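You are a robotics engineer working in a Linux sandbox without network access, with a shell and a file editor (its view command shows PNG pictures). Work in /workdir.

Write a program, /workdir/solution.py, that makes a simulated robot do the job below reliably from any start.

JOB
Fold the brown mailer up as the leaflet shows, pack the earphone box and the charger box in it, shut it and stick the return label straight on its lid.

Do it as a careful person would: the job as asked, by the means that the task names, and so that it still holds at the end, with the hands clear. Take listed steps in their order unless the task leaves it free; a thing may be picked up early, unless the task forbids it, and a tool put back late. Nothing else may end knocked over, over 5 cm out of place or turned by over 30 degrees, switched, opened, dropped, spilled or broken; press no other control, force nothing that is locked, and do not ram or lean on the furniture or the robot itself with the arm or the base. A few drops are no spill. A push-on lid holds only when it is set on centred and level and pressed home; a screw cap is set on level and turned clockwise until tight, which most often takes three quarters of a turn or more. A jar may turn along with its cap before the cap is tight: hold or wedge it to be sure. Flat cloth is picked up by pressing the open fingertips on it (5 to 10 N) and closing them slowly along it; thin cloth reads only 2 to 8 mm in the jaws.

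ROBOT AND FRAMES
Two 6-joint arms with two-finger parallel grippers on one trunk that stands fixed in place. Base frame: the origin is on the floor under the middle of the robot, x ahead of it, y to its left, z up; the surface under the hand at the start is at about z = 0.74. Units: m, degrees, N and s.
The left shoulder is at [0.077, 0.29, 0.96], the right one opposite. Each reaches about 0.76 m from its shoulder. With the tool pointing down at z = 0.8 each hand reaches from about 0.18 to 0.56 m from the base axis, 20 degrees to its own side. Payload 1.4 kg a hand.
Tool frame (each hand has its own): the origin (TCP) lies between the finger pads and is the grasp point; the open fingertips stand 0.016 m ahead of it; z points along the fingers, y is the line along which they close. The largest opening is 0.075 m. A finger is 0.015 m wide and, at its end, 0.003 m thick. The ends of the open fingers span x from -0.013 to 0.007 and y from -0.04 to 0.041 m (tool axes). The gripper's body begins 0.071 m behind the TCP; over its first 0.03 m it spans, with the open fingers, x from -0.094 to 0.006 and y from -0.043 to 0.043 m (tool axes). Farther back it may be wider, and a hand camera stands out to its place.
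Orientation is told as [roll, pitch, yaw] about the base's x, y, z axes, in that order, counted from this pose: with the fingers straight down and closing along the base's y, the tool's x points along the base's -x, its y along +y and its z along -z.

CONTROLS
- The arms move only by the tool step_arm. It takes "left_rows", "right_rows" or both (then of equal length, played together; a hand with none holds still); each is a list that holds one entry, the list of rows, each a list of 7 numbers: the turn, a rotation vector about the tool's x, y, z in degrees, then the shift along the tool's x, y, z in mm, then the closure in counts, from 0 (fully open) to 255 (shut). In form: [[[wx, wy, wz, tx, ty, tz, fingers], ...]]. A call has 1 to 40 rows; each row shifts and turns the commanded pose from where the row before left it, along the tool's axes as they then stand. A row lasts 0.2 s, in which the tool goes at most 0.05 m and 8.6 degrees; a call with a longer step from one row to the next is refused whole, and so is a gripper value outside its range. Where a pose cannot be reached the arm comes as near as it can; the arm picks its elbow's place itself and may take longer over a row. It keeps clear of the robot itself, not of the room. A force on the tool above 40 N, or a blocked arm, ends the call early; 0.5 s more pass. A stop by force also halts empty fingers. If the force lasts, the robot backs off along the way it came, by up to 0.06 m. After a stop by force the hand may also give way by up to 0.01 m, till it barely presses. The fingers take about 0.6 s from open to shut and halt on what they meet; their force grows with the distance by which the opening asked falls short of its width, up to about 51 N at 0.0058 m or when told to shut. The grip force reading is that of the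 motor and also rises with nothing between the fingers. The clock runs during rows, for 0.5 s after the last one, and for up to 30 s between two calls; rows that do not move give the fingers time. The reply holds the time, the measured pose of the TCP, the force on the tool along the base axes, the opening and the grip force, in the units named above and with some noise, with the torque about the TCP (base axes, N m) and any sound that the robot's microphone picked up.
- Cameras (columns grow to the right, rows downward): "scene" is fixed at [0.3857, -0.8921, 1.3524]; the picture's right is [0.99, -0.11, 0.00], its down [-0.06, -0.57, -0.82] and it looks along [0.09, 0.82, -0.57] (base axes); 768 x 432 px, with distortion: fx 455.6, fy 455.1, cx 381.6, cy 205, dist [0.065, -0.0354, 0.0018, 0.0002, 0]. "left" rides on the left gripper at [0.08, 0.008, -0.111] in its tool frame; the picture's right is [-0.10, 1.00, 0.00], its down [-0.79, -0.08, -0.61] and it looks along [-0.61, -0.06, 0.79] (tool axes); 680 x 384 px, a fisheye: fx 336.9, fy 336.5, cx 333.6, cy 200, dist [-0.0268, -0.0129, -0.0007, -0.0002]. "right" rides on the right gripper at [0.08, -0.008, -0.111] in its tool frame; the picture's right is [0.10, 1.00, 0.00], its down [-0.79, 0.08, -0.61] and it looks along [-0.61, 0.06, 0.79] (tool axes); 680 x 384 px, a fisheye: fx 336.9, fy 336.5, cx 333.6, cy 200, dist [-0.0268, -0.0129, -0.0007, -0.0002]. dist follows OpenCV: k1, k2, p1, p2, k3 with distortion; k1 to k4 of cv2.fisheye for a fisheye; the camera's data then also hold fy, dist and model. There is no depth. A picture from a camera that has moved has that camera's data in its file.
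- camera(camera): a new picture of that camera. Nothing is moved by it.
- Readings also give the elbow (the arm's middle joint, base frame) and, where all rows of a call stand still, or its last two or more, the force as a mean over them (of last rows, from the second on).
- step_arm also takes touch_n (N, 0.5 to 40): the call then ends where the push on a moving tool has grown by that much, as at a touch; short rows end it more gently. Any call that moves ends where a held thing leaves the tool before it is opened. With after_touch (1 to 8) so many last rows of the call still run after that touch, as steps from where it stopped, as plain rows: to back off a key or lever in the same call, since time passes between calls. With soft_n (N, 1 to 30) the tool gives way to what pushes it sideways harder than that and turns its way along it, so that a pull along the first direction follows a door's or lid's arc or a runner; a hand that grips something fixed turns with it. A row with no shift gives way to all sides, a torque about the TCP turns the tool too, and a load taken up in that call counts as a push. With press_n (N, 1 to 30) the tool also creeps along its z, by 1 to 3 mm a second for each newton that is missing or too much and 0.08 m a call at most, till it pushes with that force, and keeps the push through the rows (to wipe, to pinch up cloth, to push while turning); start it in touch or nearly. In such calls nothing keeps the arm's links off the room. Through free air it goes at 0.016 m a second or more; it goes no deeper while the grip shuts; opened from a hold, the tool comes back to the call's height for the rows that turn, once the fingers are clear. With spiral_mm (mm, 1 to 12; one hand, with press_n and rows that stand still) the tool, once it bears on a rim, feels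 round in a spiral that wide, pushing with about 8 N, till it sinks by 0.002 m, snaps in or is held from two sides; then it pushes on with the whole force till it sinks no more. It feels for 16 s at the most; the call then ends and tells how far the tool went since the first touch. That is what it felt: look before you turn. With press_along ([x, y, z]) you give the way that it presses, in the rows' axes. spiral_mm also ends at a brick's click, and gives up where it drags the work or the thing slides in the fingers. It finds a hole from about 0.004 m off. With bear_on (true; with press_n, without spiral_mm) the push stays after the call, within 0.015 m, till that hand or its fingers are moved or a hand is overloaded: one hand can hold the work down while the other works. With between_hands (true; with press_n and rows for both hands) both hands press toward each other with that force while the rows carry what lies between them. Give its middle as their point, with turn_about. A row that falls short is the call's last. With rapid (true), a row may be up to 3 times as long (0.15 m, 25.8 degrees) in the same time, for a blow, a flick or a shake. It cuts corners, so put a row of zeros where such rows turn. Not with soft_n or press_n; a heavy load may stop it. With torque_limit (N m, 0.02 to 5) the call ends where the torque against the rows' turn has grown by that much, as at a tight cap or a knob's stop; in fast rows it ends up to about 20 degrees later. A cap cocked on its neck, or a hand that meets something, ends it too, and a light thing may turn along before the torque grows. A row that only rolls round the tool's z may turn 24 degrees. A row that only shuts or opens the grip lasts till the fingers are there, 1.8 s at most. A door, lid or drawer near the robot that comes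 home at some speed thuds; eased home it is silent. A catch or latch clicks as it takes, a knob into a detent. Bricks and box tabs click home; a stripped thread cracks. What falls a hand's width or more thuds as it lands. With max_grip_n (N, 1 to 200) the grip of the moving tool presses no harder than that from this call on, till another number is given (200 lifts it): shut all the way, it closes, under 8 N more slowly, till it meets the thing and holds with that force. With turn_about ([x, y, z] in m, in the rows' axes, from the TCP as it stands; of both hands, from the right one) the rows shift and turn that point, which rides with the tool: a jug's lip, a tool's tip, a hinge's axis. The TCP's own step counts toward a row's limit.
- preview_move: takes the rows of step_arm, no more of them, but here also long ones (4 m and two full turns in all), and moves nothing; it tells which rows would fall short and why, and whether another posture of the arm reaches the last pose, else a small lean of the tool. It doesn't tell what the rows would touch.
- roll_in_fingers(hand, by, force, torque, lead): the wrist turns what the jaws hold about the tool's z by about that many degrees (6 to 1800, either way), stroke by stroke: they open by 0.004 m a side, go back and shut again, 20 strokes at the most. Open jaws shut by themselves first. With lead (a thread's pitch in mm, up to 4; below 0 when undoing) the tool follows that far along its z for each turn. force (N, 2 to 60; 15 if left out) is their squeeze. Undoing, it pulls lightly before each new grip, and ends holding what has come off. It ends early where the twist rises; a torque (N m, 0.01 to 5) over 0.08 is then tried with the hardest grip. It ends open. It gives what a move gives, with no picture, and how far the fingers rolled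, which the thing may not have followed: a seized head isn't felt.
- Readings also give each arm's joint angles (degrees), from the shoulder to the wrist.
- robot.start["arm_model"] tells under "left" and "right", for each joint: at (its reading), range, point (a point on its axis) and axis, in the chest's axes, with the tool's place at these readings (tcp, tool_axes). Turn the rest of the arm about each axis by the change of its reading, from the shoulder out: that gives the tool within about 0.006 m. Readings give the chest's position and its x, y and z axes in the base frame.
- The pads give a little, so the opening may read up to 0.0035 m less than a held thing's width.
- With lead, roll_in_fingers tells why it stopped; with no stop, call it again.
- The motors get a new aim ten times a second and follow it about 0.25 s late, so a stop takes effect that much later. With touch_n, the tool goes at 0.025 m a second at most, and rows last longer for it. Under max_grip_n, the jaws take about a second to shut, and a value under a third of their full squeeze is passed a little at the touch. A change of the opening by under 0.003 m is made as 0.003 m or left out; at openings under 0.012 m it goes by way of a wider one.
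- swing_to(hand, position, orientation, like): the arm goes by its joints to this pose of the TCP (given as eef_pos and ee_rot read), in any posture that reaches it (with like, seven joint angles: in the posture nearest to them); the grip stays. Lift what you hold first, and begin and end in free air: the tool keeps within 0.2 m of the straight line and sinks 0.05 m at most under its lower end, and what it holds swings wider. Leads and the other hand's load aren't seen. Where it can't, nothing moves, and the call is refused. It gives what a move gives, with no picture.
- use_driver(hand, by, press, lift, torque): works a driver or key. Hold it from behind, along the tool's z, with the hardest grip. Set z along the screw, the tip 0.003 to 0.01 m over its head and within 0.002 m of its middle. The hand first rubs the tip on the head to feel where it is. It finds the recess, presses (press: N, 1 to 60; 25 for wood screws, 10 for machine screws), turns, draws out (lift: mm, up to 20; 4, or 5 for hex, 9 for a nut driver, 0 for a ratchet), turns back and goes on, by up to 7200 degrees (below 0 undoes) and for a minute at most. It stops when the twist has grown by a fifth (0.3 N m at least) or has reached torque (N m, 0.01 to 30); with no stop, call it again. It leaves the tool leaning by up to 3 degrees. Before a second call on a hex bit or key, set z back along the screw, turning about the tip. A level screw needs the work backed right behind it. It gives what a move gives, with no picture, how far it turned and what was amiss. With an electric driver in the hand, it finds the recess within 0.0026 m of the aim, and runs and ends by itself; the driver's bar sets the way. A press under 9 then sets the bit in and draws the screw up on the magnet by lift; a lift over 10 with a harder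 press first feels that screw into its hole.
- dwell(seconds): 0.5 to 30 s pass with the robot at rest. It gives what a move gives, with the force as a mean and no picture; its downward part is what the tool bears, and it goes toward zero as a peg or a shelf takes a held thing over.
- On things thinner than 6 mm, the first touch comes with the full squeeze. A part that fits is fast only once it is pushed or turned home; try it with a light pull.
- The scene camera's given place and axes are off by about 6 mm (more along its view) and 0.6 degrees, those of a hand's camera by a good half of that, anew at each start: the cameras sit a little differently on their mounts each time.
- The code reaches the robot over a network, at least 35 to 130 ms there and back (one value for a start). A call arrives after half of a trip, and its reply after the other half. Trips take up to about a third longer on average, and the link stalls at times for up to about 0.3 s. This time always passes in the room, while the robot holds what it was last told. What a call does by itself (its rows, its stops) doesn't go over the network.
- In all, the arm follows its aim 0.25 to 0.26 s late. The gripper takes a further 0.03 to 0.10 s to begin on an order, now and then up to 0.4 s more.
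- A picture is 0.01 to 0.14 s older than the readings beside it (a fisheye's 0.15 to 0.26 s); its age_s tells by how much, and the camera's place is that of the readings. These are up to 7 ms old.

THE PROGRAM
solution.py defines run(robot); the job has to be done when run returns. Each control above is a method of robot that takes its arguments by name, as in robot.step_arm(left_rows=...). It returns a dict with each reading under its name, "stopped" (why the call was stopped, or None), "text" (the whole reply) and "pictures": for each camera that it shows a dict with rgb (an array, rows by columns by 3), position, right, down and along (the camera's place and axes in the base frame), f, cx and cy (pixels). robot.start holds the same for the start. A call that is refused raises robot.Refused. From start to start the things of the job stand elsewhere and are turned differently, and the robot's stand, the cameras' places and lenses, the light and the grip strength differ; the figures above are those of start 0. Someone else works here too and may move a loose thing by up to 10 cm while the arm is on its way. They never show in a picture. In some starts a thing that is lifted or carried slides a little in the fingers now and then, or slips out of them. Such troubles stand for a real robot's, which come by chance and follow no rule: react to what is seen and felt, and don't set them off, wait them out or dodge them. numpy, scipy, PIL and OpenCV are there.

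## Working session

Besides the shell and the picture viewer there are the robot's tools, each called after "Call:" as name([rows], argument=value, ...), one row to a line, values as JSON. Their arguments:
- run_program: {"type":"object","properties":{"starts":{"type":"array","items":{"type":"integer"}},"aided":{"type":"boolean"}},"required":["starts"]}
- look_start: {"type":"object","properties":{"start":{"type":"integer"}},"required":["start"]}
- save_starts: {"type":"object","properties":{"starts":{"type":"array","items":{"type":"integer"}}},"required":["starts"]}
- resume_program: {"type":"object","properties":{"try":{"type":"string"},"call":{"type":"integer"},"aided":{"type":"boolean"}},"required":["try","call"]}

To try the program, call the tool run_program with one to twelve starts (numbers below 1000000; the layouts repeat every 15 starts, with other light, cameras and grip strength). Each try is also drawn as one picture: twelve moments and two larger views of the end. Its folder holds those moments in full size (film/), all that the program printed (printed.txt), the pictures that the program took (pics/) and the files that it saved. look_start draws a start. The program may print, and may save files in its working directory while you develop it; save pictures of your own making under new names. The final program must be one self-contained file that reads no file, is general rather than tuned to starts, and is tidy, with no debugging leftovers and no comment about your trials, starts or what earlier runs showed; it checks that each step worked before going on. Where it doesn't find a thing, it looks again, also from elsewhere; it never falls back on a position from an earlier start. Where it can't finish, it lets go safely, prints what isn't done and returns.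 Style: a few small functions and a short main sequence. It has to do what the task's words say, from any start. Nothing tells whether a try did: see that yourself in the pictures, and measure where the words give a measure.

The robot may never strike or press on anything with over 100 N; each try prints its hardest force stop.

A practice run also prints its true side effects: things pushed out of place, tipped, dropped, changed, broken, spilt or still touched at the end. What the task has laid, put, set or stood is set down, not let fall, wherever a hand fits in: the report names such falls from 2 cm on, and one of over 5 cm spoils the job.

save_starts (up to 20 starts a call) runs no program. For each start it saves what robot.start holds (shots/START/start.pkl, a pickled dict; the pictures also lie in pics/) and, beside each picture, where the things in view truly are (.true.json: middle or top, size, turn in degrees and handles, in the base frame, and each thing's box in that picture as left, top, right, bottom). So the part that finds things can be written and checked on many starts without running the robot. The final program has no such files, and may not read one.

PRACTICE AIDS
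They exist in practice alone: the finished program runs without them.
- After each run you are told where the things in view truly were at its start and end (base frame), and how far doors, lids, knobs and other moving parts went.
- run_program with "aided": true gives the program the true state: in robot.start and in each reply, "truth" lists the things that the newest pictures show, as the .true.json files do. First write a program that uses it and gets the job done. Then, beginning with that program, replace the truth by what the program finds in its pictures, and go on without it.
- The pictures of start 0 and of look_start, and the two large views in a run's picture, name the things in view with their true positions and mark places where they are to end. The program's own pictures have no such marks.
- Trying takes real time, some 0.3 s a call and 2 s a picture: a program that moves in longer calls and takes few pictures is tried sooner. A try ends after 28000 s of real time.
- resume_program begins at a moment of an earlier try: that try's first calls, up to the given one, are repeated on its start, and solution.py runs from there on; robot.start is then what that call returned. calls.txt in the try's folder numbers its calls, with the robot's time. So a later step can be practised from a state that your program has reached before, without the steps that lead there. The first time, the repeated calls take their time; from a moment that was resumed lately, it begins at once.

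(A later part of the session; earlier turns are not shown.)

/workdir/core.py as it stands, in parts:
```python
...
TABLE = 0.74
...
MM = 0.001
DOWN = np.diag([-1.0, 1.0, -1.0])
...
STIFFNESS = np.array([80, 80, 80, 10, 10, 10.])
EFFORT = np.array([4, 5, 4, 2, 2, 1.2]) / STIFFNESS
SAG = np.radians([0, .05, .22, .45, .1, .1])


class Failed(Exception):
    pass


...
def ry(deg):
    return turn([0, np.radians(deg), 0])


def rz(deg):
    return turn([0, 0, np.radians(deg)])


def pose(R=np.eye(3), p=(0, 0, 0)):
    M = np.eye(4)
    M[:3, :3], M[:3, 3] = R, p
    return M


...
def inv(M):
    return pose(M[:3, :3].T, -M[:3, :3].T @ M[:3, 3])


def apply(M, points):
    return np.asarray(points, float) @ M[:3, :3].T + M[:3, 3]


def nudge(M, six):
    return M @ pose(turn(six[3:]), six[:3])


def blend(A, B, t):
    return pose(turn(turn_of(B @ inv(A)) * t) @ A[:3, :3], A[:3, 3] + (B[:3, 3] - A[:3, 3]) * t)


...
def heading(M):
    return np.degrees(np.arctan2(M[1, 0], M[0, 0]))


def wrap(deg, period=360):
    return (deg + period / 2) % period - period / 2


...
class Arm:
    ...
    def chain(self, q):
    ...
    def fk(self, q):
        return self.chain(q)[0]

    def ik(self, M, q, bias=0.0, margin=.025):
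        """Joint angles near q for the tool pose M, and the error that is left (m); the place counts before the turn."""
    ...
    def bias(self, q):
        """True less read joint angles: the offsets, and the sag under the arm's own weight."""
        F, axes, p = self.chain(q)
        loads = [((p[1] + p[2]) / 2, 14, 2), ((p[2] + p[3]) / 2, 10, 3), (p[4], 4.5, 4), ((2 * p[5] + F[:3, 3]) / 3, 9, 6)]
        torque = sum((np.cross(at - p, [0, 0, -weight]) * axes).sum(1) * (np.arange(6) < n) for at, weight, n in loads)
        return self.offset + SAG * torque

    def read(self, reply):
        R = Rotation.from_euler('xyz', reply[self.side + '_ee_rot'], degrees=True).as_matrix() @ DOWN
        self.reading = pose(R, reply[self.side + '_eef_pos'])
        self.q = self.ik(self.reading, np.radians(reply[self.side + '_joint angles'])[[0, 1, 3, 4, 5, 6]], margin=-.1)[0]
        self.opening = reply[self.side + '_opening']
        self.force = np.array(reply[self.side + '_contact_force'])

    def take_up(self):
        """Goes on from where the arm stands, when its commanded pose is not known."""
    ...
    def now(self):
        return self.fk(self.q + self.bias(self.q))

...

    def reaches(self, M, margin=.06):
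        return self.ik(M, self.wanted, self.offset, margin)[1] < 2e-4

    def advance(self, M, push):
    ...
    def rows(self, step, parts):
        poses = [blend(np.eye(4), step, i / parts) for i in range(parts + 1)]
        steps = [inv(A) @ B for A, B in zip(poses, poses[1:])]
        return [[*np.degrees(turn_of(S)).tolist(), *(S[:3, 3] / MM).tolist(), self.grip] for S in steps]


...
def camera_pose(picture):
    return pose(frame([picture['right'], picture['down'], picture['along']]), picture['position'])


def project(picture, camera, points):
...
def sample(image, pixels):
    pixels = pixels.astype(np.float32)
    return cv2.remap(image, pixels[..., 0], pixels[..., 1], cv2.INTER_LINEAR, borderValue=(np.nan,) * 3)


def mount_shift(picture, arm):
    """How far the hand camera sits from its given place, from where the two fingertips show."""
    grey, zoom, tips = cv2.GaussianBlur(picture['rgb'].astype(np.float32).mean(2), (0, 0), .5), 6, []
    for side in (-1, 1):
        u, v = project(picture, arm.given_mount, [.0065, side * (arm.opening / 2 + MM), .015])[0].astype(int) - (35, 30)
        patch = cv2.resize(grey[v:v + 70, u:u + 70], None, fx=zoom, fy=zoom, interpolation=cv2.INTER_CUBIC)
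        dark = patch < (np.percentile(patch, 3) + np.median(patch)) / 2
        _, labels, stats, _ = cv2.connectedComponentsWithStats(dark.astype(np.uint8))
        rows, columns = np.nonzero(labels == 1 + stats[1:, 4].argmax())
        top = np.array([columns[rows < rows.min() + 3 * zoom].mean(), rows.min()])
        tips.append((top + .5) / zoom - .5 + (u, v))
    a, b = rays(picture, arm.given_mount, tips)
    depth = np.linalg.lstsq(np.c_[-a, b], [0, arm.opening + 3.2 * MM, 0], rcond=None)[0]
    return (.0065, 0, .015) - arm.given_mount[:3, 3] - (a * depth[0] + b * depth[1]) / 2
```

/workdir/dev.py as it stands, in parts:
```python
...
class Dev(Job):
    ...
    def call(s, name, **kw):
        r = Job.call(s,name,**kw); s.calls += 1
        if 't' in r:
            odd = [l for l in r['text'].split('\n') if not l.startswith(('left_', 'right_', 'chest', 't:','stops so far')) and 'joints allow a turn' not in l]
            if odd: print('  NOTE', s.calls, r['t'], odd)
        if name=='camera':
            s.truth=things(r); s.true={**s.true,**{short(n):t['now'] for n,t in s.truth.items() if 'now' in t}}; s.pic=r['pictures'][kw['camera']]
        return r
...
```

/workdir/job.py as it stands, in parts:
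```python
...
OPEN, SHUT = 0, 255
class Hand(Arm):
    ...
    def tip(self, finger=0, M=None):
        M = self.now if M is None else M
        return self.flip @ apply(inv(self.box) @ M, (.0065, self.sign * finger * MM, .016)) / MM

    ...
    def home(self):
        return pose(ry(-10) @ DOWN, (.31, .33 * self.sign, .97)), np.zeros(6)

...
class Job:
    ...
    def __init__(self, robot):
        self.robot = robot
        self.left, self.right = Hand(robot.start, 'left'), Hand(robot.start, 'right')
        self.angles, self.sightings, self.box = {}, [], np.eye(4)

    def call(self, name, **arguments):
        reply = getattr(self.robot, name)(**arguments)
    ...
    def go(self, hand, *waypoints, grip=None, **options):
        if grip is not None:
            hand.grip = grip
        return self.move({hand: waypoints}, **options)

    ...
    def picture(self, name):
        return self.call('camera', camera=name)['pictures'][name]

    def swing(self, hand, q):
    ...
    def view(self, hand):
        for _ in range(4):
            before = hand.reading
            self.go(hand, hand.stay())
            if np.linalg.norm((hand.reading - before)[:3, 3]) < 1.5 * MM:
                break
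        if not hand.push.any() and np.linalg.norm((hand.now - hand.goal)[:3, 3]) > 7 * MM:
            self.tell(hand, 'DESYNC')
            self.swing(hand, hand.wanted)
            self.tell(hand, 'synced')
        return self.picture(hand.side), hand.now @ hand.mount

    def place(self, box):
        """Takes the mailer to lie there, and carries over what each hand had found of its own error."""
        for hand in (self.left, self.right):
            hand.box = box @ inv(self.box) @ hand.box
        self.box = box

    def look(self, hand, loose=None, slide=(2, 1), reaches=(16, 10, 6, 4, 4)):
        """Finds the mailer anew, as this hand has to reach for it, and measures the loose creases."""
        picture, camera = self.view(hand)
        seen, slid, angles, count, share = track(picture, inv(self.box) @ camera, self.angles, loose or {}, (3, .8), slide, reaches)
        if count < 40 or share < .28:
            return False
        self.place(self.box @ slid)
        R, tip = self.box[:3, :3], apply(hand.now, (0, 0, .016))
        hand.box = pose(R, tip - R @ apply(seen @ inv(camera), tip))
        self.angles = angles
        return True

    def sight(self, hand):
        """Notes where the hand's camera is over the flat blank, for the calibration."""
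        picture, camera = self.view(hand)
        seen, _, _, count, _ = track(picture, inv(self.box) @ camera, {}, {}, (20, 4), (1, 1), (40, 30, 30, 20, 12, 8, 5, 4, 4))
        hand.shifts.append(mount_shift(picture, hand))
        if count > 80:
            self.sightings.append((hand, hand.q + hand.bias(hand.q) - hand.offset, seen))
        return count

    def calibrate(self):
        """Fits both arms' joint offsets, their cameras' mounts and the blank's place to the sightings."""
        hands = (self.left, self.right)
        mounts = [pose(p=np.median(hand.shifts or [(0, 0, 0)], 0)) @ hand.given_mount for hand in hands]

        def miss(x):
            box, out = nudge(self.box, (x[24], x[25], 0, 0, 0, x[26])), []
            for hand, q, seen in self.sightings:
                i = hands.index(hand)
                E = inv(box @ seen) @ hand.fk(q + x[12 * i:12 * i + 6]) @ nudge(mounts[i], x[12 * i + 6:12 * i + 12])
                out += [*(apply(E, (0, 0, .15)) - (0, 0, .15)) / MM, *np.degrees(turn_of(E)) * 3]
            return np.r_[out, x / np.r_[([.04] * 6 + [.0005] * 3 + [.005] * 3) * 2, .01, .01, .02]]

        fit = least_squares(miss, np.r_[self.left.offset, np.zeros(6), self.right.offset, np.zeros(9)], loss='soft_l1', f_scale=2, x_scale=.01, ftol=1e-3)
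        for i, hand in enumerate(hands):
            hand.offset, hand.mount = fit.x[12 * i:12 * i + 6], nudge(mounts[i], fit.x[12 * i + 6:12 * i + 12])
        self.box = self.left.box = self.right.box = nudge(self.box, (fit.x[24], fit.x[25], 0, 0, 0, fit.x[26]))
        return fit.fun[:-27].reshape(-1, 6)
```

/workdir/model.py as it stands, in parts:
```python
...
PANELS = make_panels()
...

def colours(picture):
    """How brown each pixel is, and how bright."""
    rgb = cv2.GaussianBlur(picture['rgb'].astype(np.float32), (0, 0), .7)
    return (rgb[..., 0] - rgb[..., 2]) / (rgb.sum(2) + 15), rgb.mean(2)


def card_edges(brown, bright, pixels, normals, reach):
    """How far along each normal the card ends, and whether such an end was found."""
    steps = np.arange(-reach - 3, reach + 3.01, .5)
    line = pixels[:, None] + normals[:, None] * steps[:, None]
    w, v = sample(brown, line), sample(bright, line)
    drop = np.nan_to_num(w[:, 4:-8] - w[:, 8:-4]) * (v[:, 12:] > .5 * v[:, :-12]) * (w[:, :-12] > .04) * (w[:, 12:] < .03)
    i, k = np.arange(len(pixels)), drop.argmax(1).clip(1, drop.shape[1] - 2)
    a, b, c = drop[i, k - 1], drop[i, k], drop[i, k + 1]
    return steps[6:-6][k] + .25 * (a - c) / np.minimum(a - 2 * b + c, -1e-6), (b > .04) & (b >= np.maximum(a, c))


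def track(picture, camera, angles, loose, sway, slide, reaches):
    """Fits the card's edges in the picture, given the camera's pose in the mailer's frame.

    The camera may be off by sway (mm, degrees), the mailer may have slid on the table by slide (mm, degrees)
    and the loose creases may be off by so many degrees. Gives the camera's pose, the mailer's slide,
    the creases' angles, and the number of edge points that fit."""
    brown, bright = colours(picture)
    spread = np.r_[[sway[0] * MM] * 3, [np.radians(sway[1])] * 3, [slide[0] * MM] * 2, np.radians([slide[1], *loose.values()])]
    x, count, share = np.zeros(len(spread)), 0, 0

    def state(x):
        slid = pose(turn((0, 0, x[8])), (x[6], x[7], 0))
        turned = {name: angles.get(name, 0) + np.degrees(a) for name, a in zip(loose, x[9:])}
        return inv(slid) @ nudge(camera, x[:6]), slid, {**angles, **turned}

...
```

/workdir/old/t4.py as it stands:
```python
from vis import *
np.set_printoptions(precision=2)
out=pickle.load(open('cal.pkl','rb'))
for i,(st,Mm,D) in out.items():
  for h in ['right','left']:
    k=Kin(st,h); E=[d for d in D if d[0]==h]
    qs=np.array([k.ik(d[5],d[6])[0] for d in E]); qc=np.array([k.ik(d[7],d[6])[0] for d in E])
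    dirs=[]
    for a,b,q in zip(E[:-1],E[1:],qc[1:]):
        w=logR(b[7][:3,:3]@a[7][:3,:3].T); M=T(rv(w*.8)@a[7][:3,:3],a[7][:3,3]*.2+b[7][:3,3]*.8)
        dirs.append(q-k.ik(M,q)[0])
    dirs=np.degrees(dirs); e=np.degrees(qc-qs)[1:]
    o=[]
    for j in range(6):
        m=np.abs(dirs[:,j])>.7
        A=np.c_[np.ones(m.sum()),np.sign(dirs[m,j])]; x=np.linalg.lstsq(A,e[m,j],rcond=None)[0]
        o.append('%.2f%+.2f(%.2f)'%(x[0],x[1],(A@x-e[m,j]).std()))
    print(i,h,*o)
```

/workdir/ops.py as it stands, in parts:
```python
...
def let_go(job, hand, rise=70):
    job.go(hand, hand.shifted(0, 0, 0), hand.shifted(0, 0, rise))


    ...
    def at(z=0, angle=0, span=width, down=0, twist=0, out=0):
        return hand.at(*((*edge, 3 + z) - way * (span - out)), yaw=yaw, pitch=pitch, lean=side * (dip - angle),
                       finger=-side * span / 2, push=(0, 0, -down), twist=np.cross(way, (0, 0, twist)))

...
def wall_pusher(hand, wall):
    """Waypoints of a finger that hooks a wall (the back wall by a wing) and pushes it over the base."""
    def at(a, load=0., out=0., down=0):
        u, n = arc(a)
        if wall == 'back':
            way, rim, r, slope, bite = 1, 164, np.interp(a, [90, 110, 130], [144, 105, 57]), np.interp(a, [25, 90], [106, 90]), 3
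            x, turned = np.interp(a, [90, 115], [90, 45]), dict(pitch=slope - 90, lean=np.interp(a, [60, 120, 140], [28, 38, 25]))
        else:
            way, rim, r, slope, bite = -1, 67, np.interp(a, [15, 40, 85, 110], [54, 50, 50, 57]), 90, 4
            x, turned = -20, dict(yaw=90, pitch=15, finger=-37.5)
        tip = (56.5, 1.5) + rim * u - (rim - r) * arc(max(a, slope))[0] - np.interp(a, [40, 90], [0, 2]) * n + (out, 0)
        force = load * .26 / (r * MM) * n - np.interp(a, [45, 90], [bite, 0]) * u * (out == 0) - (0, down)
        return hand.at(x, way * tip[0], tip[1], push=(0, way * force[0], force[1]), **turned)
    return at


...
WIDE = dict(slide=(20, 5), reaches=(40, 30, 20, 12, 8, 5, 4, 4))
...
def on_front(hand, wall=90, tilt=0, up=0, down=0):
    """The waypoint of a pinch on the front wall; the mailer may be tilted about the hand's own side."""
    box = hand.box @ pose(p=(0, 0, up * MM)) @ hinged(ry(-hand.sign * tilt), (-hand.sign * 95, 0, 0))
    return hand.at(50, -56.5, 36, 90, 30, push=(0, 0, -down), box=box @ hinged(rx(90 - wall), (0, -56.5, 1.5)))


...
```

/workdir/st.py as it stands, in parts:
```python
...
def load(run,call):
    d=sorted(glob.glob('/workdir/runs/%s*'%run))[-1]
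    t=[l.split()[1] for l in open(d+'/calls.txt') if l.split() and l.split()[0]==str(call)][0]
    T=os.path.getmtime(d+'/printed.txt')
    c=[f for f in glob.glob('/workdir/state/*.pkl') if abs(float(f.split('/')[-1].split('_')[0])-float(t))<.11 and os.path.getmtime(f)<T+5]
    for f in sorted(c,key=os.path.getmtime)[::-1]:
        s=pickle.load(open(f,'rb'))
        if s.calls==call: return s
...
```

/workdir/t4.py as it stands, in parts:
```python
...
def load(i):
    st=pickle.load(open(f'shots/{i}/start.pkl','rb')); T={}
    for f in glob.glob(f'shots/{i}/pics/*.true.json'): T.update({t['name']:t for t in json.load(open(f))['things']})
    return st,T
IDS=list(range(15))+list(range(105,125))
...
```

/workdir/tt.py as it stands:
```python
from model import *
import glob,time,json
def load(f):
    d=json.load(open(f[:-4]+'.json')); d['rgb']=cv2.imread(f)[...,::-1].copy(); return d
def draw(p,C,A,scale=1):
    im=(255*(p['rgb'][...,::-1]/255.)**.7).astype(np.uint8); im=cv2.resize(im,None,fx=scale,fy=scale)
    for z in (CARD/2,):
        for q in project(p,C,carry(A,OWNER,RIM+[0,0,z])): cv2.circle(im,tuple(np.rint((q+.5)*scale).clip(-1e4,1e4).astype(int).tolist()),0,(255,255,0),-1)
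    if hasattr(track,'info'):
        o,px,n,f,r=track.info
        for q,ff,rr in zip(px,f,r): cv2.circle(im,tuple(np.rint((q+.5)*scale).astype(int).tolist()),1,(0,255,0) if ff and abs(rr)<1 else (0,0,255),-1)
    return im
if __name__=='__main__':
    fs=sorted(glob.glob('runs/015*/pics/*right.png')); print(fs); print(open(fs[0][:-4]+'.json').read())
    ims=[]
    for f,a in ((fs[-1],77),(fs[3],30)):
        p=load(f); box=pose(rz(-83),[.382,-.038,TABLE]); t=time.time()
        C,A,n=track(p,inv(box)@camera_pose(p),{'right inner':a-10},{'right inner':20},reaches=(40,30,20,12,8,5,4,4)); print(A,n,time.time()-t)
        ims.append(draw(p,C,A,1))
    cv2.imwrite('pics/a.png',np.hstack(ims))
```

```bash
cd /workdir; cat > see.py <<'E'
from model import *

# ---------------------------------------------------------------- finding things
BOXES = {'earphone box': (50, 88, 18), 'charger box': (46, 80, 20)}
LABEL = (60, 85, 75)
WORKPLACE = (.1, -.65), (.95, .5)


def from_above(picture, height, corners, cell):
    """The picture laid out on a level this many mm over the table: the cells' places and colours."""
    xs, ys = (np.arange(a, b, cell * MM) for a, b in zip(*corners))
    grid = np.stack(np.meshgrid(xs, ys, [TABLE + height * MM], indexing='ij'), -1)[:, :, 0]
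    pixels = project(picture, picture['pose'], grid.reshape(-1, 3)).reshape(len(xs), len(ys), 2)
    return grid, sample(picture['rgb'], pixels)


def table_colour(picture):
    """The colour in which this camera shows the bare table, the bluest of the large light surfaces."""
    rgb = cv2.GaussianBlur(picture['rgb'].astype(np.float32), (0, 0), 2)
    seen = from_above({**picture, 'rgb': rgb, 'pose': camera_pose(picture)}, 0, ((.34, -.38), (.64, .15)), 5)[1].reshape(-1, 3)
    seen = seen[np.isfinite(seen[:, 0])]
    seen = seen if len(seen) > 500 else rgb[::8, ::8].reshape(-1, 3)
    seen = seen[seen.sum(1) > .55 * np.percentile(seen.sum(1), 90)]
    seen = seen[np.abs(brownness(seen) - np.percentile(brownness(seen), 12)) < .03]
    return (np.median(seen / seen.sum(1, keepdims=True), 0) * np.percentile(seen.sum(1), 70)).astype(np.float32)


def likeness(name, rgb):
    """How much each colour is like that of the thing, from -1 to 1."""
    r, g, b = np.moveaxis(rgb / (rgb.sum(-1, keepdims=True) + .1), -1, 0)
    bright = rgb.mean(-1)
    like = {'mailer': np.minimum(r - b - .08, .3 - r + b) * 30,
            'earphone box': np.minimum(g - r - .07, .12 - np.abs(g - b)) * 25,
            'charger box': np.minimum(r - b - .28, r - g - .12) * 15,
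            'label': np.minimum((bright - .68) * 4, (.12 - np.abs(r - b)) * 20)}[name]
    if name in BOXES:
        like = cv2.morphologyEx(np.nan_to_num(like, nan=-1), cv2.MORPH_CLOSE, np.ones((7, 7))) + 0 * like
    return np.nan_to_num(like.clip(-1, 1) * (bright > .3 if name == 'mailer' else 1)).astype(np.float32)


def match(grid, image, outlines, yaws, ring):
    """The score and the pose at which the outlines (mm, by yaw) hold the most of the image, and a ring round them the least."""
    cell, best = (grid[1, 0, 0] - grid[0, 0, 0]) / MM, (-1, None)
    for yaw in yaws:
        polygons = outlines(yaw)
        half = int((max(np.abs(p).max() for p in polygons) + ring) / cell) + 1
        inside = np.zeros((2 * half + 1,) * 2, np.uint8)
        for p in polygons:
            cv2.fillPoly(inside, [np.rint((p[:, ::-1] / cell + half) * 16).astype(np.int32)], 1, shift=4)
        around = (cv2.distanceTransform(1 - inside, cv2.DIST_L2, 3) * cell <= ring) - inside
        stencil = np.float32(inside - 1. * around)
        fit = cv2.filter2D(image, -1, stencil / np.abs(stencil).sum(), borderType=cv2.BORDER_CONSTANT)
        if fit.max() > best[0]:
            best = fit.max(), pose(rz(yaw), (*grid.reshape(-1, 3)[fit.argmax(), :2], TABLE))
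    return best


def rectangle(width, length, z=0):
    return np.array([(x * width / 2, y * length / 2, z) for x, y in ((1, 1), (1, -1), (-1, -1), (-1, 1))])


def find_blank(picture):
    """The score and the pose of the flat blank."""
    grid, rgb = from_above(picture, 3, ((0, -.75), (.95, .45)), 6)
    return match(grid, likeness('mailer', rgb), lambda yaw: [p[3] @ rz(yaw)[:2, :2].T for p in PANELS.values()], range(0, 360, 4), 25)


def find(picture, name, corners=WORKPLACE):
    """The score and the pose of a small box or of the label; its Y runs along the thing, away from the robot."""
    width, length, height = BOXES.get(name, LABEL)
    grid, rgb = from_above(picture, height, corners, 3)
    _, found = match(grid, likeness(name, rgb), lambda yaw: [(rectangle(width, length) @ rz(yaw).T)[:, :2]], range(-180, 0, 9), 15)
    eye = (picture['pose'] - found)[:3, 3] / MM

    def silhouette(yaw):
        top = rectangle(width, length) @ rz(yaw).T
        foot = top + (eye - top) * height / eye[2] * (name in BOXES)
        return [cv2.convexHull(np.float32(np.r_[top, foot][:, :2]))[:, 0]]

    grid, rgb = from_above(picture, height, (found[:2, 3] - .09, found[:2, 3] + .09), 1)
    return match(grid, likeness(name, rgb), silhouette, heading(found) + np.arange(-10, 11), 12)


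def find_edge(pictures, outward, span, turns):
    """The frame, with X outward, of the nearest long straight line where the bare table ends; None if there is none."""
    found = []
    for yaw in outward + np.array(turns):
        F = pose(rz(yaw), (.47, -.1, 0))
        votes = 0
        for picture in pictures:
            grid, rgb = from_above({**picture, 'pose': inv(F) @ picture['pose']}, 0, ((span[0] - .02, -.25), (span[1], .25)), 3)
            rgb = cv2.blur(rgb, (3, 1))
            inner, outer = rgb[:-4], rgb[4:]
            bare = (np.abs(brownness(inner)) < .025) & (inner.mean(-1) > .55)
            darker = outer.mean(-1) < .75 * inner.mean(-1) if outward else False
            other = (brownness(outer) - brownness(inner) > .028) & (brownness(outer) < (.4 if outward == 90 else .09)) if outward < 180 else False
            votes = votes + (bare & (darker | other))
        share = np.convolve(np.minimum(votes, 1).mean(1), np.ones(3) / 3, 'same')
        found += [(s, d, F @ pose(p=(d, 0, 0))) for s, d in zip(share, grid[2:-2, 0, 0])]
    top = max(s for s, *_ in found)
    first = min(d for s, d, _ in found if s >= .6 * top)
    return max((f for f in found if f[1] < first + .03), key=lambda f: f[0])[::2] if top > .2 else None
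E
python3 - <<'E'
import re
s=open('/workdir/model.py').read()
a=s.index('def colours('); b=s.index('def card_edges')
s=s[:a]+'''def brownness(rgb):
    return (rgb[..., 0] - rgb[..., 2]) / (rgb.sum(-1) + .15)


'''+s[b:]
s=s.replace("brown, bright = colours(picture)","rgb = cv2.GaussianBlur(picture['rgb'], (0, 0), .7)\n    brown, bright = brownness(rgb), rgb.mean(2)")
s=s.replace("(w[:, :-12] > .04) * (w[:, 12:] < .03)","(w[:, :-12] > .08) * (w[:, 12:] < .075)")
open('/workdir/model.py','w').write(s)
E
cat > t5.py <<'E'
from t4 import *
from see import *
import time
np.set_printoptions(precision=0,suppress=True,linewidth=200)
for i in IDS:
    st,T=load(i); p=st['pictures']['scene']; t=time.time()
    w=table_colour(p); p={**p,'rgb':p['rgb']/w,'pose':camera_pose(p)}
    def err(r,n,off=0,per=360): 
        if n not in T: return '?'
        return '%.2f %s %3.0f'%(r[0],np.array2string((r[1][:2,3]-T[n]['centre'][:2])*1000,formatter={'all':lambda v:'%4.0f'%v}),wrap(heading(r[1])-T[n]['yaw']-off,per))
    out=[err(find_blank(p),'brown mailer'),err(find(p,'earphone box'),'earphone box',90,180),err(find(p,'charger box'),'charger box',90,180),err(find(p,'label'),'return label')]
    e=[find_edge([p],180,(.08,.33),[0]),find_edge([p],90,(.2,.55),[0]),find_edge([p],0,(.1,.45),range(-21,22,3))]
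    print('%3d %2d'%(i,i%15),' | '.join(out),'||',*['%.2f %3.0f'%(r[0],r[1][k,3]*1000) if r else '   none ' for r,k in zip(e,(0,1,0))],'%3.0f'%heading(e[2][1]) if e[2] else '','%.1fs'%(time.time()-t))
E
python3 t5.py
```

```text
  0  0 0.91 [   5    8]  -1 | 0.83 [  -1   13]   3 | 0.49 [   0   10]  -3 | 0.69 [   0   13]   0 || 0.50 248 0.49 221 0.68 718   3 1.4s
  1  1 0.89 [  -7   -1]  -1 | 0.53 [  -6   -5]  41 | 0.45 [  -4   -5]  -3 | 0.65 [  -6   -6]   0 || 0.45 293 0.38 302 0.76 781   0 1.6s
  2  2 0.85 [ -14  -13]  -0 | 0.46 [ -26  -27]  69 | 0.34 [ -14  -18]  17 | 0.63 [-219 -138] -58 || 0.77 287 0.14 146 0.69 775   0 1.6s
  3  3 0.89 [  -3    6]   1 | 0.42 [ -21    3]  20 | 0.25 [ 214  375] -38 | 0.66 [-218   94]  -4 || 0.76 245 0.51 266 0.78 709   3 1.4s
  4  4 0.72 [   2   -3]  -1 | 0.89 [   1   -5]   4 | 0.56 [   1   -7]   2 | 0.61 [   1   -4]   0 ||    none  0.40 356 0.68 805   3 1.4s
  5  5 0.82 [   7   -2]   1 | 0.95 [   8   -1]   0 | 0.53 [   9    0]   2 | 0.71 [  10   -2]   0 || 0.66 356 0.45 212 0.74 859   0 1.5s
  6  6 0.92 [   8   -7]  -1 | 0.86 [  11   -4]  -1 | 0.40 [  11    1]  14 | 0.58 [-148  -40] -24 || 0.87 209 0.36 305 0.70 703   3 1.3s
  7  7 0.91 [  15   -3]  -0 | 0.93 [  16    3]   0 | 0.30 [ 338  326] -66 | 0.55 [ -12   12]  46 || 0.54 311 0.53 215 0.74 805   0 1.3s
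  8  8 0.83 [  -4   -1]  -1 | 0.56 [  -6   -3]  15 | 0.28 [  -6   -4]  17 | 0.75 [  -7   -7]   0 || 0.80 194 0.58 350 0.70 685  -3 1.7s
  9  9 0.89 [  -6    0]   2 | 0.61 [  -8    0]   2 | 0.10 [ 157  176] -31 | 0.59 [-232  -38]  17 || 0.73 185 0.19 233 0.61 631  -3 1.6s
 10 10 0.90 [ -13    7]   0 | 0.54 [  -5    0]  27 | 0.17 [ -42    5]  56 | 0.75 [-327   65] -87 || 0.92 239 0.50 317 0.76 730  -3 1.6s
 11 11 0.90 [  -8   -8]   0 | 0.92 [  -5   -9]   0 | 0.53 [  -3  -11]  -4 | 0.56 [-322   -4] -97 || 0.69 296 0.52 152 0.35 793  -3 1.4s
 12 12 0.53 [   3   17]   1 | 0.87 [   1   10]   1 | 0.64 [  -1    9]   1 | 0.53 [-169 -434] -98 || 1.00 200 0.83 272 0.67 653  -9 1.6s
 13 13 0.84 [  15   -8]   0 | 0.63 [  15   -3]   1 | 0.30 [  10    0]  -8 | 0.64 [  18    1]  -1 ||    none  0.17 134 0.76 664   0 1.7s
 14 14 0.86 [ -11   15]   0 | 0.61 [  -3   10]   4 | 0.42 [  -8   12]   2 | 0.65 [  -9   11]  -2 || 0.36 284 0.42 224 0.52 793   0 1.6s
105  0 0.74 [   0   -3]  -1 | 0.86 [  -2   -8]  -1 | 0.56 [  -1   -7]  -2 | 0.72 [  -5   -7]  -1 || 0.41 245 0.56 203 0.61 712   3 1.5s
106  1 0.82 [   5   -1]  -1 | 0.92 [   8  -10]  -2 | 0.56 [   7  -10]  -3 | 0.67 [   4  -12]  -1 || 0.52 308 0.62 296 0.74 790   0 1.4s
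107  2 0.94 [  -2    5]  -0 | 0.75 [  -3   15]  -1 | 0.22 [ -21   17]  78 | 0.64 [-196 -117] -59 || 0.77 296 0.19 185 0.73 799  -3 1.6s
108  3 0.92 [  -3   -6]   1 | 0.62 [   0   -3]   4 | 0.39 [   0   -4]  -9 | 0.64 [-256   13]  80 || 0.76 248 0.42 254 0.72 709   3 1.6s
109  4 0.81 [   8    3]  -1 | 0.95 [  15   -3]   0 | 0.48 [  18   -6]  12 | 0.62 [-187 -612] -62 ||    none  0.77 362 0.60 823   3 1.6s
110  5 0.87 [   1   -8]   1 | 0.03 [   6  -39]  79 | 0.24 [ 277  304] -39 | 0.73 [-309  -56] 102 || 0.64 347 0.23 203 0.76 853   0 1.6s
111  6 0.94 [   2   -1]  -1 | 0.91 [  -2    1]  -1 | 0.21 [  -1  -27]  43 | 0.80 [-314  -19] -112 || 0.82 197 0.40 314 0.79 697   3 1.6s
112  7 0.91 [   3    9]  -0 | 0.19 [  19  -28]  -3 | 0.35 [   6    6]  15 | 0.62 [-146    0] 115 || 0.23 302 0.38 218 0.76 787   0 1.5s
113  8 0.79 [  -4   11]  -1 | 0.01 [  68  -96]  78 | 0.30 [ -10    9]  -6 | 0.70 [ -10    6]   0 || 0.81 191 0.62 368 0.73 679  -3 1.6s
114  9 0.84 [   0  -12]   2 | 0.88 [   1   -8]  -2 | 0.40 [  -8   -8]  13 | 0.59 [-244  -39] -84 || 0.74 188 0.31 254 0.65 634  -3 1.6s
115 10 0.92 [   5  -17]   0 | 0.20 [ -28  -17] -72 | 0.59 [   8  -19]   4 | 0.63 [-257   19]  80 || 0.87 254 0.57 290 0.62 742   0 1.6s
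116 11 0.71 [   4   16]   0 | 0.70 [   6   10]   0 | 0.59 [   6    8]   1 | 0.56 [-403 -215]  38 || 0.24 308 0.48 170 0.46 799  -3 1.5s
117 12 0.89 [   9   17]   1 | 0.05 [  36    1]  80 | 0.15 [   7   40] -28 | 0.61 [-211 -599]  76 || 0.49 227 0.25 299 0.50 663 -12 1.4s
118 13 0.33 [  -3    4]   0 | 0.93 [   0    3]   0 | 0.33 [   1    4]  -5 | 0.62 [-138   73] -25 || 0.22 182 0.32 314 0.80 646   0 1.3s
119 14 0.92 [  13   -3]   0 | 0.91 [  16    1]   0 | 0.02 [ 307  221] -53 | 0.71 [  23    1]   3 || 0.60 308 0.40 218 0.56 826   0 1.5s
120  0 0.88 [  12   15]  -1 | 0.65 [  10   11]   1 | 0.46 [  10   11]  -6 | 0.60 [  10   15]  -1 || 0.58 260 0.34 224 0.67 727   3 1.2s
121  1 0.77 [ -13   17]  -1 | 0.95 [  -9    9]  -1 | 0.61 [ -10    9]   0 | 0.52 [-262 -708] -93 || 0.50 290 0.52 320 0.70 778   0 1.1s
122  2 0.88 [ -20   -1]  -0 | 0.48 [ -39    6]  82 | 0.34 [ -21   -2]  17 | 0.62 [-223  -95] -54 || 0.77 281 0.54 251 0.71 772   0 1.3s
123  3 0.89 [  -3  -12]   1 | 0.45 [ -17  -26]  38 | 0.52 [  -2  -18]  -9 | 0.76 [-256    0] -92 || 0.77 251 0.49 236 0.66 705   6 1.3s
124  4 0.86 [  -4  -21]  -1 | 0.51 [  -1  -35]  41 | 0.36 [  -8  -25]   2 | 0.69 [  -9  -22]   0 || 0.40 293 0.35 335 0.73 796   3 1.3s
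```

```bash
cd /workdir
cp job.py old/job071.py; cp ops.py old/ops071.py; cp dev.py old/dev071.py; cp core.py old/core071.py
python3 - <<'E'
s=open('/workdir/core.py').read()
s=s.replace("""        self.force = np.array(reply[self.side + '_contact_force'])
""","""        self.force = np.array(reply[self.side + '_contact_force'])
        self.torque = np.array(reply[self.side + '_ft_torque'])
""")
s=s.replace("""    def reaches(self, M, margin=.06):
        return self.ik(M, self.wanted, self.offset, margin)[1] < 2e-4
""",'''    def room(self, M):
        """How far (about, in mm) each of these tool poses keeps from the joints' limits, full stretch and the trunk."""
        x, z = M[..., :3, 0], M[..., :3, 2]
        wrist = M[..., :3, 3] - .1663 * z - .044 * x - (*self.points[0, :2], self.points[1, 2])
        way = np.arctan2(wrist[..., 1], wrist[..., 0])
        (x0, x1), (z0, z1) = [(v[..., 0] * np.cos(way) + v[..., 1] * np.sin(way), v[..., 1] * np.cos(way) - v[..., 0] * np.sin(way)) for v in (x, z)]
        tilt = np.arctan2(z0, z[..., 2])
        out, up = np.hypot(wrist[..., 0], wrist[..., 1]) - .02 - .074 * np.sin(tilt), wrist[..., 2] - .074 * np.cos(tilt)
        bend = np.arccos(np.clip((out ** 2 + up ** 2 - .1333) / .1332, -1, 1))
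        q2, q3, q5 = np.arctan2(out, up) - np.arctan2(np.sin(bend), 1.047 + np.cos(bend)), bend + .24, np.arccos(-z1)
        q = np.stack([-way, q2, q3, wrap(tilt - q2 - q3, 2 * np.pi), q5,
                      np.arctan2(-x1, (x0 * np.cos(tilt) - x[..., 2] * np.sin(tilt)) * np.sin(q5))], -1) - self.offset
        joints = np.degrees(np.minimum(q - self.range[:, 0], self.range[:, 1] - q)).min(-1)
        trunk = (M[..., 0, :3] @ HULL.T + M[..., 0, 3:]).min(-1) - TRUNK
        self.parts = q, 2 * (joints - 2), (.511 - np.hypot(out, up)) / MM, trunk / MM
        return np.minimum(2 * (joints - 2), np.minimum(.511 - np.hypot(out, up), trunk) / MM)
''')
s=s.replace("""SAG = np.radians([0, .05, .22, .45, .1, .1])
""","""SAG = np.radians([0, .05, .22, .45, .1, .1])
TRUNK = 0.175
HULL = MM * np.array([(x, side * y, z) for side in (-1, 1) for x, y, z in (
    (6, 40, 16), (-6, 40, 16), (6, 45, -80), (-100, 45, -50), (-100, 45, -80), (85, 20, -100), (85, 20, -122),
    (-14, 0, -210), (-74, 0, -210), (-44, 30, -210))])
""")
open('/workdir/core.py','w').write(s)
s=open('/workdir/job.py').read()
s=s.replace("from model import *","from see import *")
s=s.replace("""        self.angles, self.sightings, self.box = {}, [], np.eye(4)
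""","""        self.angles, self.sightings, self.box = {}, [], np.eye(4)
        self.white = {name: table_colour(picture) for name, picture in robot.start['pictures'].items()}
""")
s=s.replace("""        return self.call('camera', camera=name)['pictures'][name]
""",'''        """A new picture, in colours relative to the table's, with the camera's pose."""
        picture, hand = self.call('camera', camera=name)['pictures'][name], getattr(self, name, None)
        return self.developed(name, picture, hand)

    def developed(self, name, picture, hand=None):
        rgb, camera = picture['rgb'] / self.white[name], camera_pose(picture)
        if hand:
            camera = hand.now @ hand.mount
            rgb[hidden(picture, hand)] = np.nan
        return {**picture, 'raw': picture['rgb'], 'rgb': rgb, 'pose': camera}
''')
s=s.replace("return self.picture(hand.side), hand.now @ hand.mount","return self.picture(hand.side)")
s=s.replace("""        picture, camera = self.view(hand)
        seen, slid,""","""        picture = self.view(hand)
        camera = picture['pose']
        seen, slid,""")
a=s.index("    def sight(self"); b=s.index("    def calibrate")
s=s[:a]+'''    def sight(self, hand):
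        """Notes where the hand's camera is over the flat blank, for the calibration."""
        picture = self.view(hand)
        hand.shifts.append(mount_shift(picture, hand))
        blank = self.box if hand.offset.any() else find_blank(picture, self.box)[1]
        seen, _, _, count, share = track(picture, inv(blank) @ picture['pose'], {}, {}, (20, 4), (1, 1), (40, 30, 30, 20, 12, 8, 5, 4, 4))
        if count > 80 and share > .5:
            self.sightings.append((hand, hand.q + hand.bias(hand.q) - hand.offset, seen))
            if not hand.offset.any():
                self.calibrate()
        return count, share

'''+s[b:]
s=s.replace("""            hand.offset, hand.mount = fit.x[12 * i:12 * i + 6], nudge(mounts[i], fit.x[12 * i + 6:12 * i + 12])
""","""            if any(h is hand for h, *_ in self.sightings):
                hand.offset, hand.mount = fit.x[12 * i:12 * i + 6], nudge(mounts[i], fit.x[12 * i + 6:12 * i + 12])
""")
open('/workdir/job.py','w').write(s)
s=open('/workdir/core.py').read()
s=s.replace("picture['rgb'].astype(np.float32).mean(2)","picture['raw'].astype(np.float32).mean(2)")
s+='''

def hidden(picture, arm):
    """The pixels of a hand camera that show its own gripper or lie outside its lens."""
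    mask = np.ones(picture['rgb'].shape[:2], np.uint8)
    cv2.circle(mask, (int(picture['cx']), int(picture['cy'])), 335, 0, -1)
    half, outline = arm.opening / 2 / MM, [(6.5, 0, 16), (6.5, 3, 16), (6.5, 22, -50), (-50, 16, -31), (-6, 0, 16), (-100, 0, -50), (6.5, 0, -67)]
    parts = [[(x, side * (half + y), z) for x, y, z in outline] for side in (-1, 1)]
    parts.append([(x, y, z) for x in (-94, 6) for y in (-48, 48) for z in (-60, -80)])
    for part in parts:
        cv2.fillPoly(mask, [cv2.convexHull(project(picture, arm.mount, np.array(part) * MM).astype(np.int32))], 1)
    return cv2.dilate(mask, np.ones((7, 7))) > 0
'''
open('/workdir/core.py','w').write(s)
s=open('/workdir/see.py').read()
a=s.index("def find_blank"); b=s.index("def find(")
s=s[:a]+'''def find_blank(picture, near=None):
    """The score and the pose of the flat blank, anywhere or turned about like this pose."""
    grid, rgb = from_above(picture, 3, ((0, -.75), (.95, .45)), 6)
    yaws = range(0, 360, 4) if near is None else heading(near) + np.arange(-21, 22, 3)
    return match(grid, likeness('mailer', rgb), lambda yaw: [p[3] @ rz(yaw)[:2, :2].T for p in PANELS.values()], yaws, 25)


'''+s[b:]
open('/workdir/see.py','w').write(s)
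E
cat > t6.py <<'E'
from t4 import *
from job import *
st,T=load(8)
class Rb: start=st
s=Job(Rb); rng=np.random.default_rng(0); np.set_printoptions(precision=2,suppress=True)
for h in (s.left,s.right):
    for _ in range(3):
        q=np.radians(rng.uniform([-60,10,30,-60,30,-110],[60,90,140,80,150,110])); h.room(h.fk(q)); print(np.degrees(h.parts[0]-q))
ims=[]
for h in (s.left,s.right):
    p=s.developed(h.side,st['pictures'][h.side],h); im=(p['raw'][...,::-1]*1.5).clip(0,255).astype(np.uint8); m=np.isnan(p['rgb'][...,0]); im[m,2]=120; ims.append(im)
cv2.imwrite('pics/a.png',np.hstack(ims))
E
python3 t6.py
```

```text
[-0.    0.04 -0.06  0.03 -0.   -0.  ]
[ 0.    0.04 -0.02 -0.01 -0.01 -0.  ]
[-0.01  0.02 -0.03  0.01 -0.01 -0.01]
[ 48.07   0.01  -0.     0.   -40.94 -64.77]
[-27.68   0.04  -0.03  -0.   -44.55 -66.2 ]
[-45.24   0.03  -0.06   0.03  -6.08  83.49]
```

View /workdir/pics/a.png

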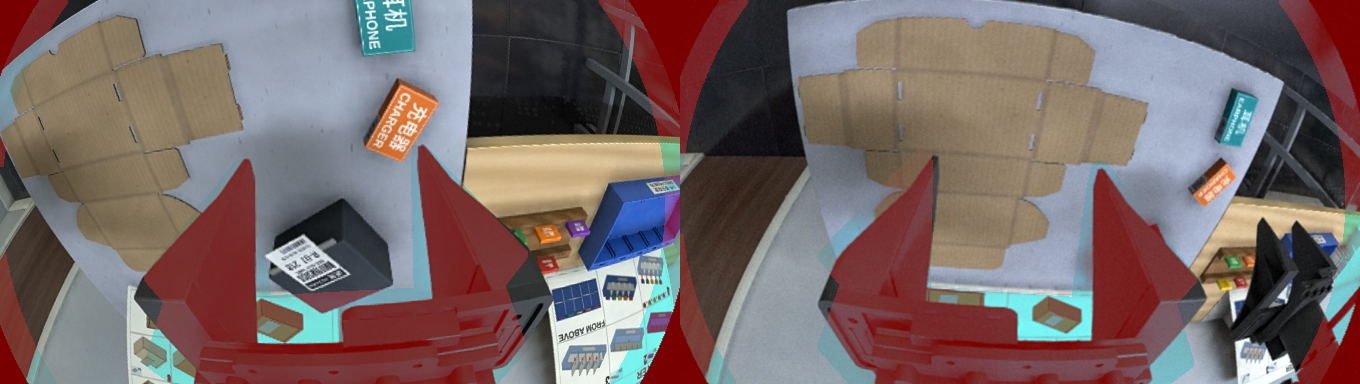

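```bash
cd /workdir; python3 - <<'E'
s=open('/workdir/core.py').read()
s=s.replace("np.arccos(-z1)","np.arccos(-self.sign * z1)").replace("np.stack([-way, q2","np.stack([-self.sign * way, q2").replace("np.arctan2(-x1, (x0","np.arctan2(-self.sign * x1, (x0")
s=s.replace("335, 0, -1)","355, 0, -1)").replace("(6.5, 22, -50)","(6.5, 27, -50)")
open('/workdir/core.py','w').write(s)
E
python3 t6.py; python3 - <<'E'
import pickle,numpy as np
st=pickle.load(open('/workdir/shots/8/start.pkl','rb'))
print(st['arm_model']['right']['range'],st['arm_model']['left']['range'])
E
cat > dev.py <<'E'
# development helpers (never part of the final program)
import pickle, os, time, glob, sys, builtins
from job import *
import job, model
def fmt(): np.set_printoptions(precision=1, suppress=True, linewidth=190)
def things(r): return {t['name']: t for t in r.get('truth', [])}
NAMES={'front wall':'front','back wall':'back','lid':'lid','tuck flap':'flap'}
def short(n):
    n=n.replace('brown mailer ','')
    return NAMES.get(n) or n.replace(' wall top',' top').replace(' wall','').replace('lid wing','wing')
def log(*a):
    with open('log.txt','a') as f: print(*a,file=f)
class Dev(Job):
    calls=0; true={}; quiet=False; truth={}; pic=None
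    def call(s, name, **kw):
        s.calls += 1; r = Job.call(s,name,**kw)
        if 't' in r:
            odd = [l[:230] for l in r['text'].split('\n') if not l.startswith(('left_', 'right_', 'chest', 't:','stops so far')) and 'joints allow a turn' not in l]
            if odd: log('  NOTE', s.calls, r['t'], odd)
        if name=='camera':
            s.truth=things(r); s.true={**s.true,**{short(n):t['now'] for n,t in s.truth.items() if 'now' in t}}
        return r
    def picture(s,name):
        s.pic=Job.picture(s,name); p={k:v for k,v in s.pic.items() if k not in('rgb','raw')}; h=getattr(s,name,None)
        pickle.dump(dict(p,t=s.reply['t'],white=s.white[name],name=name,truth=s.truth,box=s.box,hbox=h and h.box,angles=s.angles,opening=h and h.opening,mount=h and h.mount,jpg=cv2.imencode('.jpg',s.pic['raw'][...,::-1],[1,95])[1]),open('shot_%04d.pkl'%s.calls,'wb'))
        return s.pic
    def move(s,paths,**kw):
        s.worst=0; ok=Job.move(s,paths,**kw)
        if s.worst>.001: log('  IK SHORT',s.calls,round(s.worst*1000,1),[(h.side,np.degrees(h.wanted)) for h in paths])
        s.dump(); return ok
    def dump(s):
        robot,pic,r=s.robot,s.pic,s.reply; s.robot=s.pic=s.reply=None
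        try: pickle.dump(s, open('/workdir/state/%s.pkl' % key(r), 'wb'))
        finally: s.robot,s.pic,s.reply=robot,pic,r
    def where(s):
        m=s.truth.get('brown mailer') or s.truth.get('brown mailer inside')
        return 'true %s %s'%(np.array(m['centre'][:2])*1000,m['yaw']) if m else ''
    def look(s,hand,loose=None,**kw):
        old=hand.tip(); ok=Job.look(s,hand,loose,**kw)
        o,px,n,f,r=track.info
        log('look',s.calls,hand.side,ok,(f&(abs(r)<1)).sum(),'%.2f'%track.share,'moved',hand.tip()-old,'box',s.box[:2,3]*1000,'%.1f'%heading(s.box),s.where(),' '.join('%s %.0f(%.0f%s)'%(k,s.angles.get(k,0),s.true.get(k,-99),'' if k in map(short,s.truth) else '?') for k in loose or {}))
        import tt; cv2.imwrite('look_%04d.jpg'%s.calls,tt.draw(s.pic,inv(hand.box)@hand.now@hand.mount,s.angles))
        return ok
    def tell(s, hand, tag='', finger=0):
        if s.quiet: return
        log('%-8s' % tag, s.calls, hand.side[0], 'tip', hand.tip(finger), 'goal', hand.tip(finger,hand.goal), 'F', hand.flip@hand.box[:3, :3].T @ hand.force, 'op %.1f' % (hand.opening * 1000))
    def ang(s, tag='', cams=('scene',), use=False):
        T = {}
        for c in cams: s.picture(c); T.update(s.truth)
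        m = T.get('brown mailer', {}); fresh={short(n) for n in T}
        old=getattr(s,'shown',{}); at=(m.get('centre'), m.get('yaw'), m.get('tilt')); log('  ANG', tag, s.calls, at if at!=old.get('at') else '', ' '.join('%s=%.0f' % (n.replace('right ','R').replace('left ','L'), a) for n, a in sorted(s.true.items()) if n in fresh and abs(a-old.get(n,0)) > 1.5)); s.shown={**old,'at':at,**{n:a for n,a in s.true.items() if n in fresh and abs(a-old.get(n,0))>1.5}}
        if use: s.angles.update({n:a for n,a in s.true.items() if n in fresh})
        return T
def key(r): return '%.1f_%.4f_%.4f' % (r['t'], r['left_eef_pos'][0], r['right_eef_pos'][1])
def begin(robot,cls=Dev):
    fmt(); cv2.setNumThreads(1)
    if robot.start['t'] == 0: return cls(robot)
    me = np.array(key(robot.start).split('_'), float)
    f = min(glob.glob('/workdir/state/*.pkl'), key=lambda f: np.abs((np.array(f.split('/')[-1][:-4].split('_'), float) - me) * [.01, 1, 1]).sum())
    log('resume', f, me); s = pickle.load(open(f, 'rb')); s.robot = robot; s.left.read(robot.start); s.right.read(robot.start); s.reply=robot.start
    return s
def shot(f):
    p=pickle.load(open(f,'rb')); p['raw']=cv2.imdecode(p['jpg'],1)[...,::-1].copy(); p['rgb']=p['raw']/p['white']
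    if p['mount'] is not None:
        class A: opening=p['opening']; mount=p['mount']
        p['rgb'][hidden(p,A)]=np.nan
    return p
E
sed -i "s/im=(255\*(p\['rgb'\]\[...,::-1\]\/255.)/im=(255*(p['raw'][...,::-1]\/255.)/" tt.py; grep -n "im=" tt.py | head -2
cat > solution.py <<'E'
import os; os.environ['OMP_NUM_THREADS']=os.environ['OPENBLAS_NUM_THREADS']='1'
import sys; sys.path.insert(0,'/workdir')
from dev import *
from ops import *
VIEWS=[(70,-20,170,0,20,10),(10,-10,110,-20,25,0),(130,20,110,0,10,-20),(150,0,110,0,0,35),(130,130,120,0,25,30),(110,60,110,90,0,0),(50,-30,110,90,20,25),(90,40,170,90,60,0),(120,0,130,45,10,0)]
FAST=dict(speed=45,spin=8)
def probe(s):
    R=s.right
    for name,Rm in (('nat',DOWN),('yaw90',rz(90)@DOWN),('pitch25',ry(-25)@DOWN)):
        for y in (-.3,-.15,0):
            out=[]
            for z in (.68,.72,.76,.8,.85,.9):
                A=pose(Rm,(.36,y,z)); B=pose(Rm,(.12,y,z))
                t=s.call('preview_move',right_rows=[R.rows(inv(R.aim)@A,1)+R.rows(inv(A)@B,1)])['text']
                m=re.findall(r'row 2[^;]*?:([^;]*); short by ([\d.]+)',t); out.append('%.3f%s'%(.12+float(m[0][1]),'B' if 'body' in m[0][0] else 'j') if m else t[:150])
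            log(name,y,out)
def run(robot):
    s=begin(robot); L,R=s.left,s.right; t0=time.process_time()
    first=s.developed('scene',robot.start['pictures']['scene'])
    s.move({L:[L.home()],R:[R.home()]},**FAST)
    if abs(robot.start['left_eef_pos'][1]-.1202)<.001: probe(s)
    second=s.picture('scene'); score,box=max(map(find_blank,(first,second)),key=lambda f:f[0]); s.place(box); log('blank',score,box[:2,3],heading(box),s.where())
    mid=apply(box,(0,.05,0)); F=pose(rz(-90),(np.clip(mid[0]-.05,.37,.42),np.clip(mid[1],-.22,-.08),TABLE))
    for h in (R,L):
        for v in VIEWS:
            w=h.at(*v,box=F)
            if h.room(w[0])<0: log('skip',v); continue
            s.go(h,w,**FAST); log('sight',h.side,v,s.sight(h))
        if h is R: s.go(h,h.home(),**FAST)
    r=s.calibrate(); log('res',np.abs(r).max(0),s.box[:2,3]*1000,heading(s.box),s.where())
    for h in (L,R): log(np.degrees(h.offset),np.median(h.shifts,0)*1000,np.std(h.shifts,0)*1000)
    W=pose(rz(-90),(0,0,TABLE))
    for v in ((140,300,230,0,0),(140,400,200,0,15),(300,380,230,90,10)):
        s.go(L,L.at(*v,box=W),**FAST); s.view(L); log('around',s.calls)
    s.go(L,L.home(),**FAST)
    # one-hand slide test: turn by 30 degrees about the middle, twice
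    for k in range(2):
        way=np.sign(wrap(-90-heading(s.box))); mid=apply(s.box,(0,.05,0)); tgt=pose(rz(30*way),mid+(0,-.02,0))@pose(p=-mid)@s.box
        G=pose(rz(-90-15*way-20),(min(mid[0],.45)-.01,mid[1]-.02,TABLE)); at=lambda z,f=0,box=G:R.at(0,0,z,push=(0,0,-f),box=box)
        s.go(R,at(110),at(40),grip=OPEN,**FAST); s.look(R,**WIDE)
        s.go(R,*[at(z,f) for z,f in ((20,0),(12,0),(7,0),(3,1),(3,4),(3,12))],speed=20); s.tell(R,'down')
        start=s.box; s.go(R,*[at(3,12,blend(start,tgt,t)@inv(start)@G) for t in np.linspace(0,1,9)],speed=15,spin=4); s.tell(R,'slid')
        F_,ax,pt=R.chain(R.q); J=np.vstack([np.cross(ax,F_[:3,3]-pt).T,ax.T]); qa=R.ik(R.aim,R.q,margin=-.1)[0]
        log('aim-q',np.degrees(qa-R.q),'from force',np.degrees(-J.T@np.r_[R.force,R.torque]/STIFFNESS))
        s.place(tgt); log('target',tgt[:2,3]*1000,heading(tgt)); let_go(s,R,100); s.look(R,**WIDE)
    log('cpu',time.process_time()-t0)
E
rm -f state/*
```

```text
[-0.    0.04 -0.06  0.03 -0.   -0.  ]
[ 0.    0.04 -0.02 -0.01 -0.01 -0.  ]
[-0.01  0.02 -0.03  0.01 -0.01 -0.01]
[-0.    0.01 -0.    0.   -0.01  0.01]
[-0.02  0.04 -0.03 -0.    0.02 -0.01]
[ 0.01  0.03 -0.06  0.03 -0.    0.  ]
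[[-148.0, 173.0], [-88.0, 118.0], [0.0, 0.0], [2.0, 175.0], [-88.0, 88.0], [2.0, 178.0], [-118.0, 118.0]] [[-148.0, 173.0], [-88.0, 118.0], [0.0, 0.0], [2.0, 175.0], [-88.0, 88.0], [2.0, 178.0], [-118.0, 118.0]]
6:    im=(255*(p['raw'][...,::-1]/255.)**.7).astype(np.uint8); im=cv2.resize(im,None,fx=scale,fy=scale)
```

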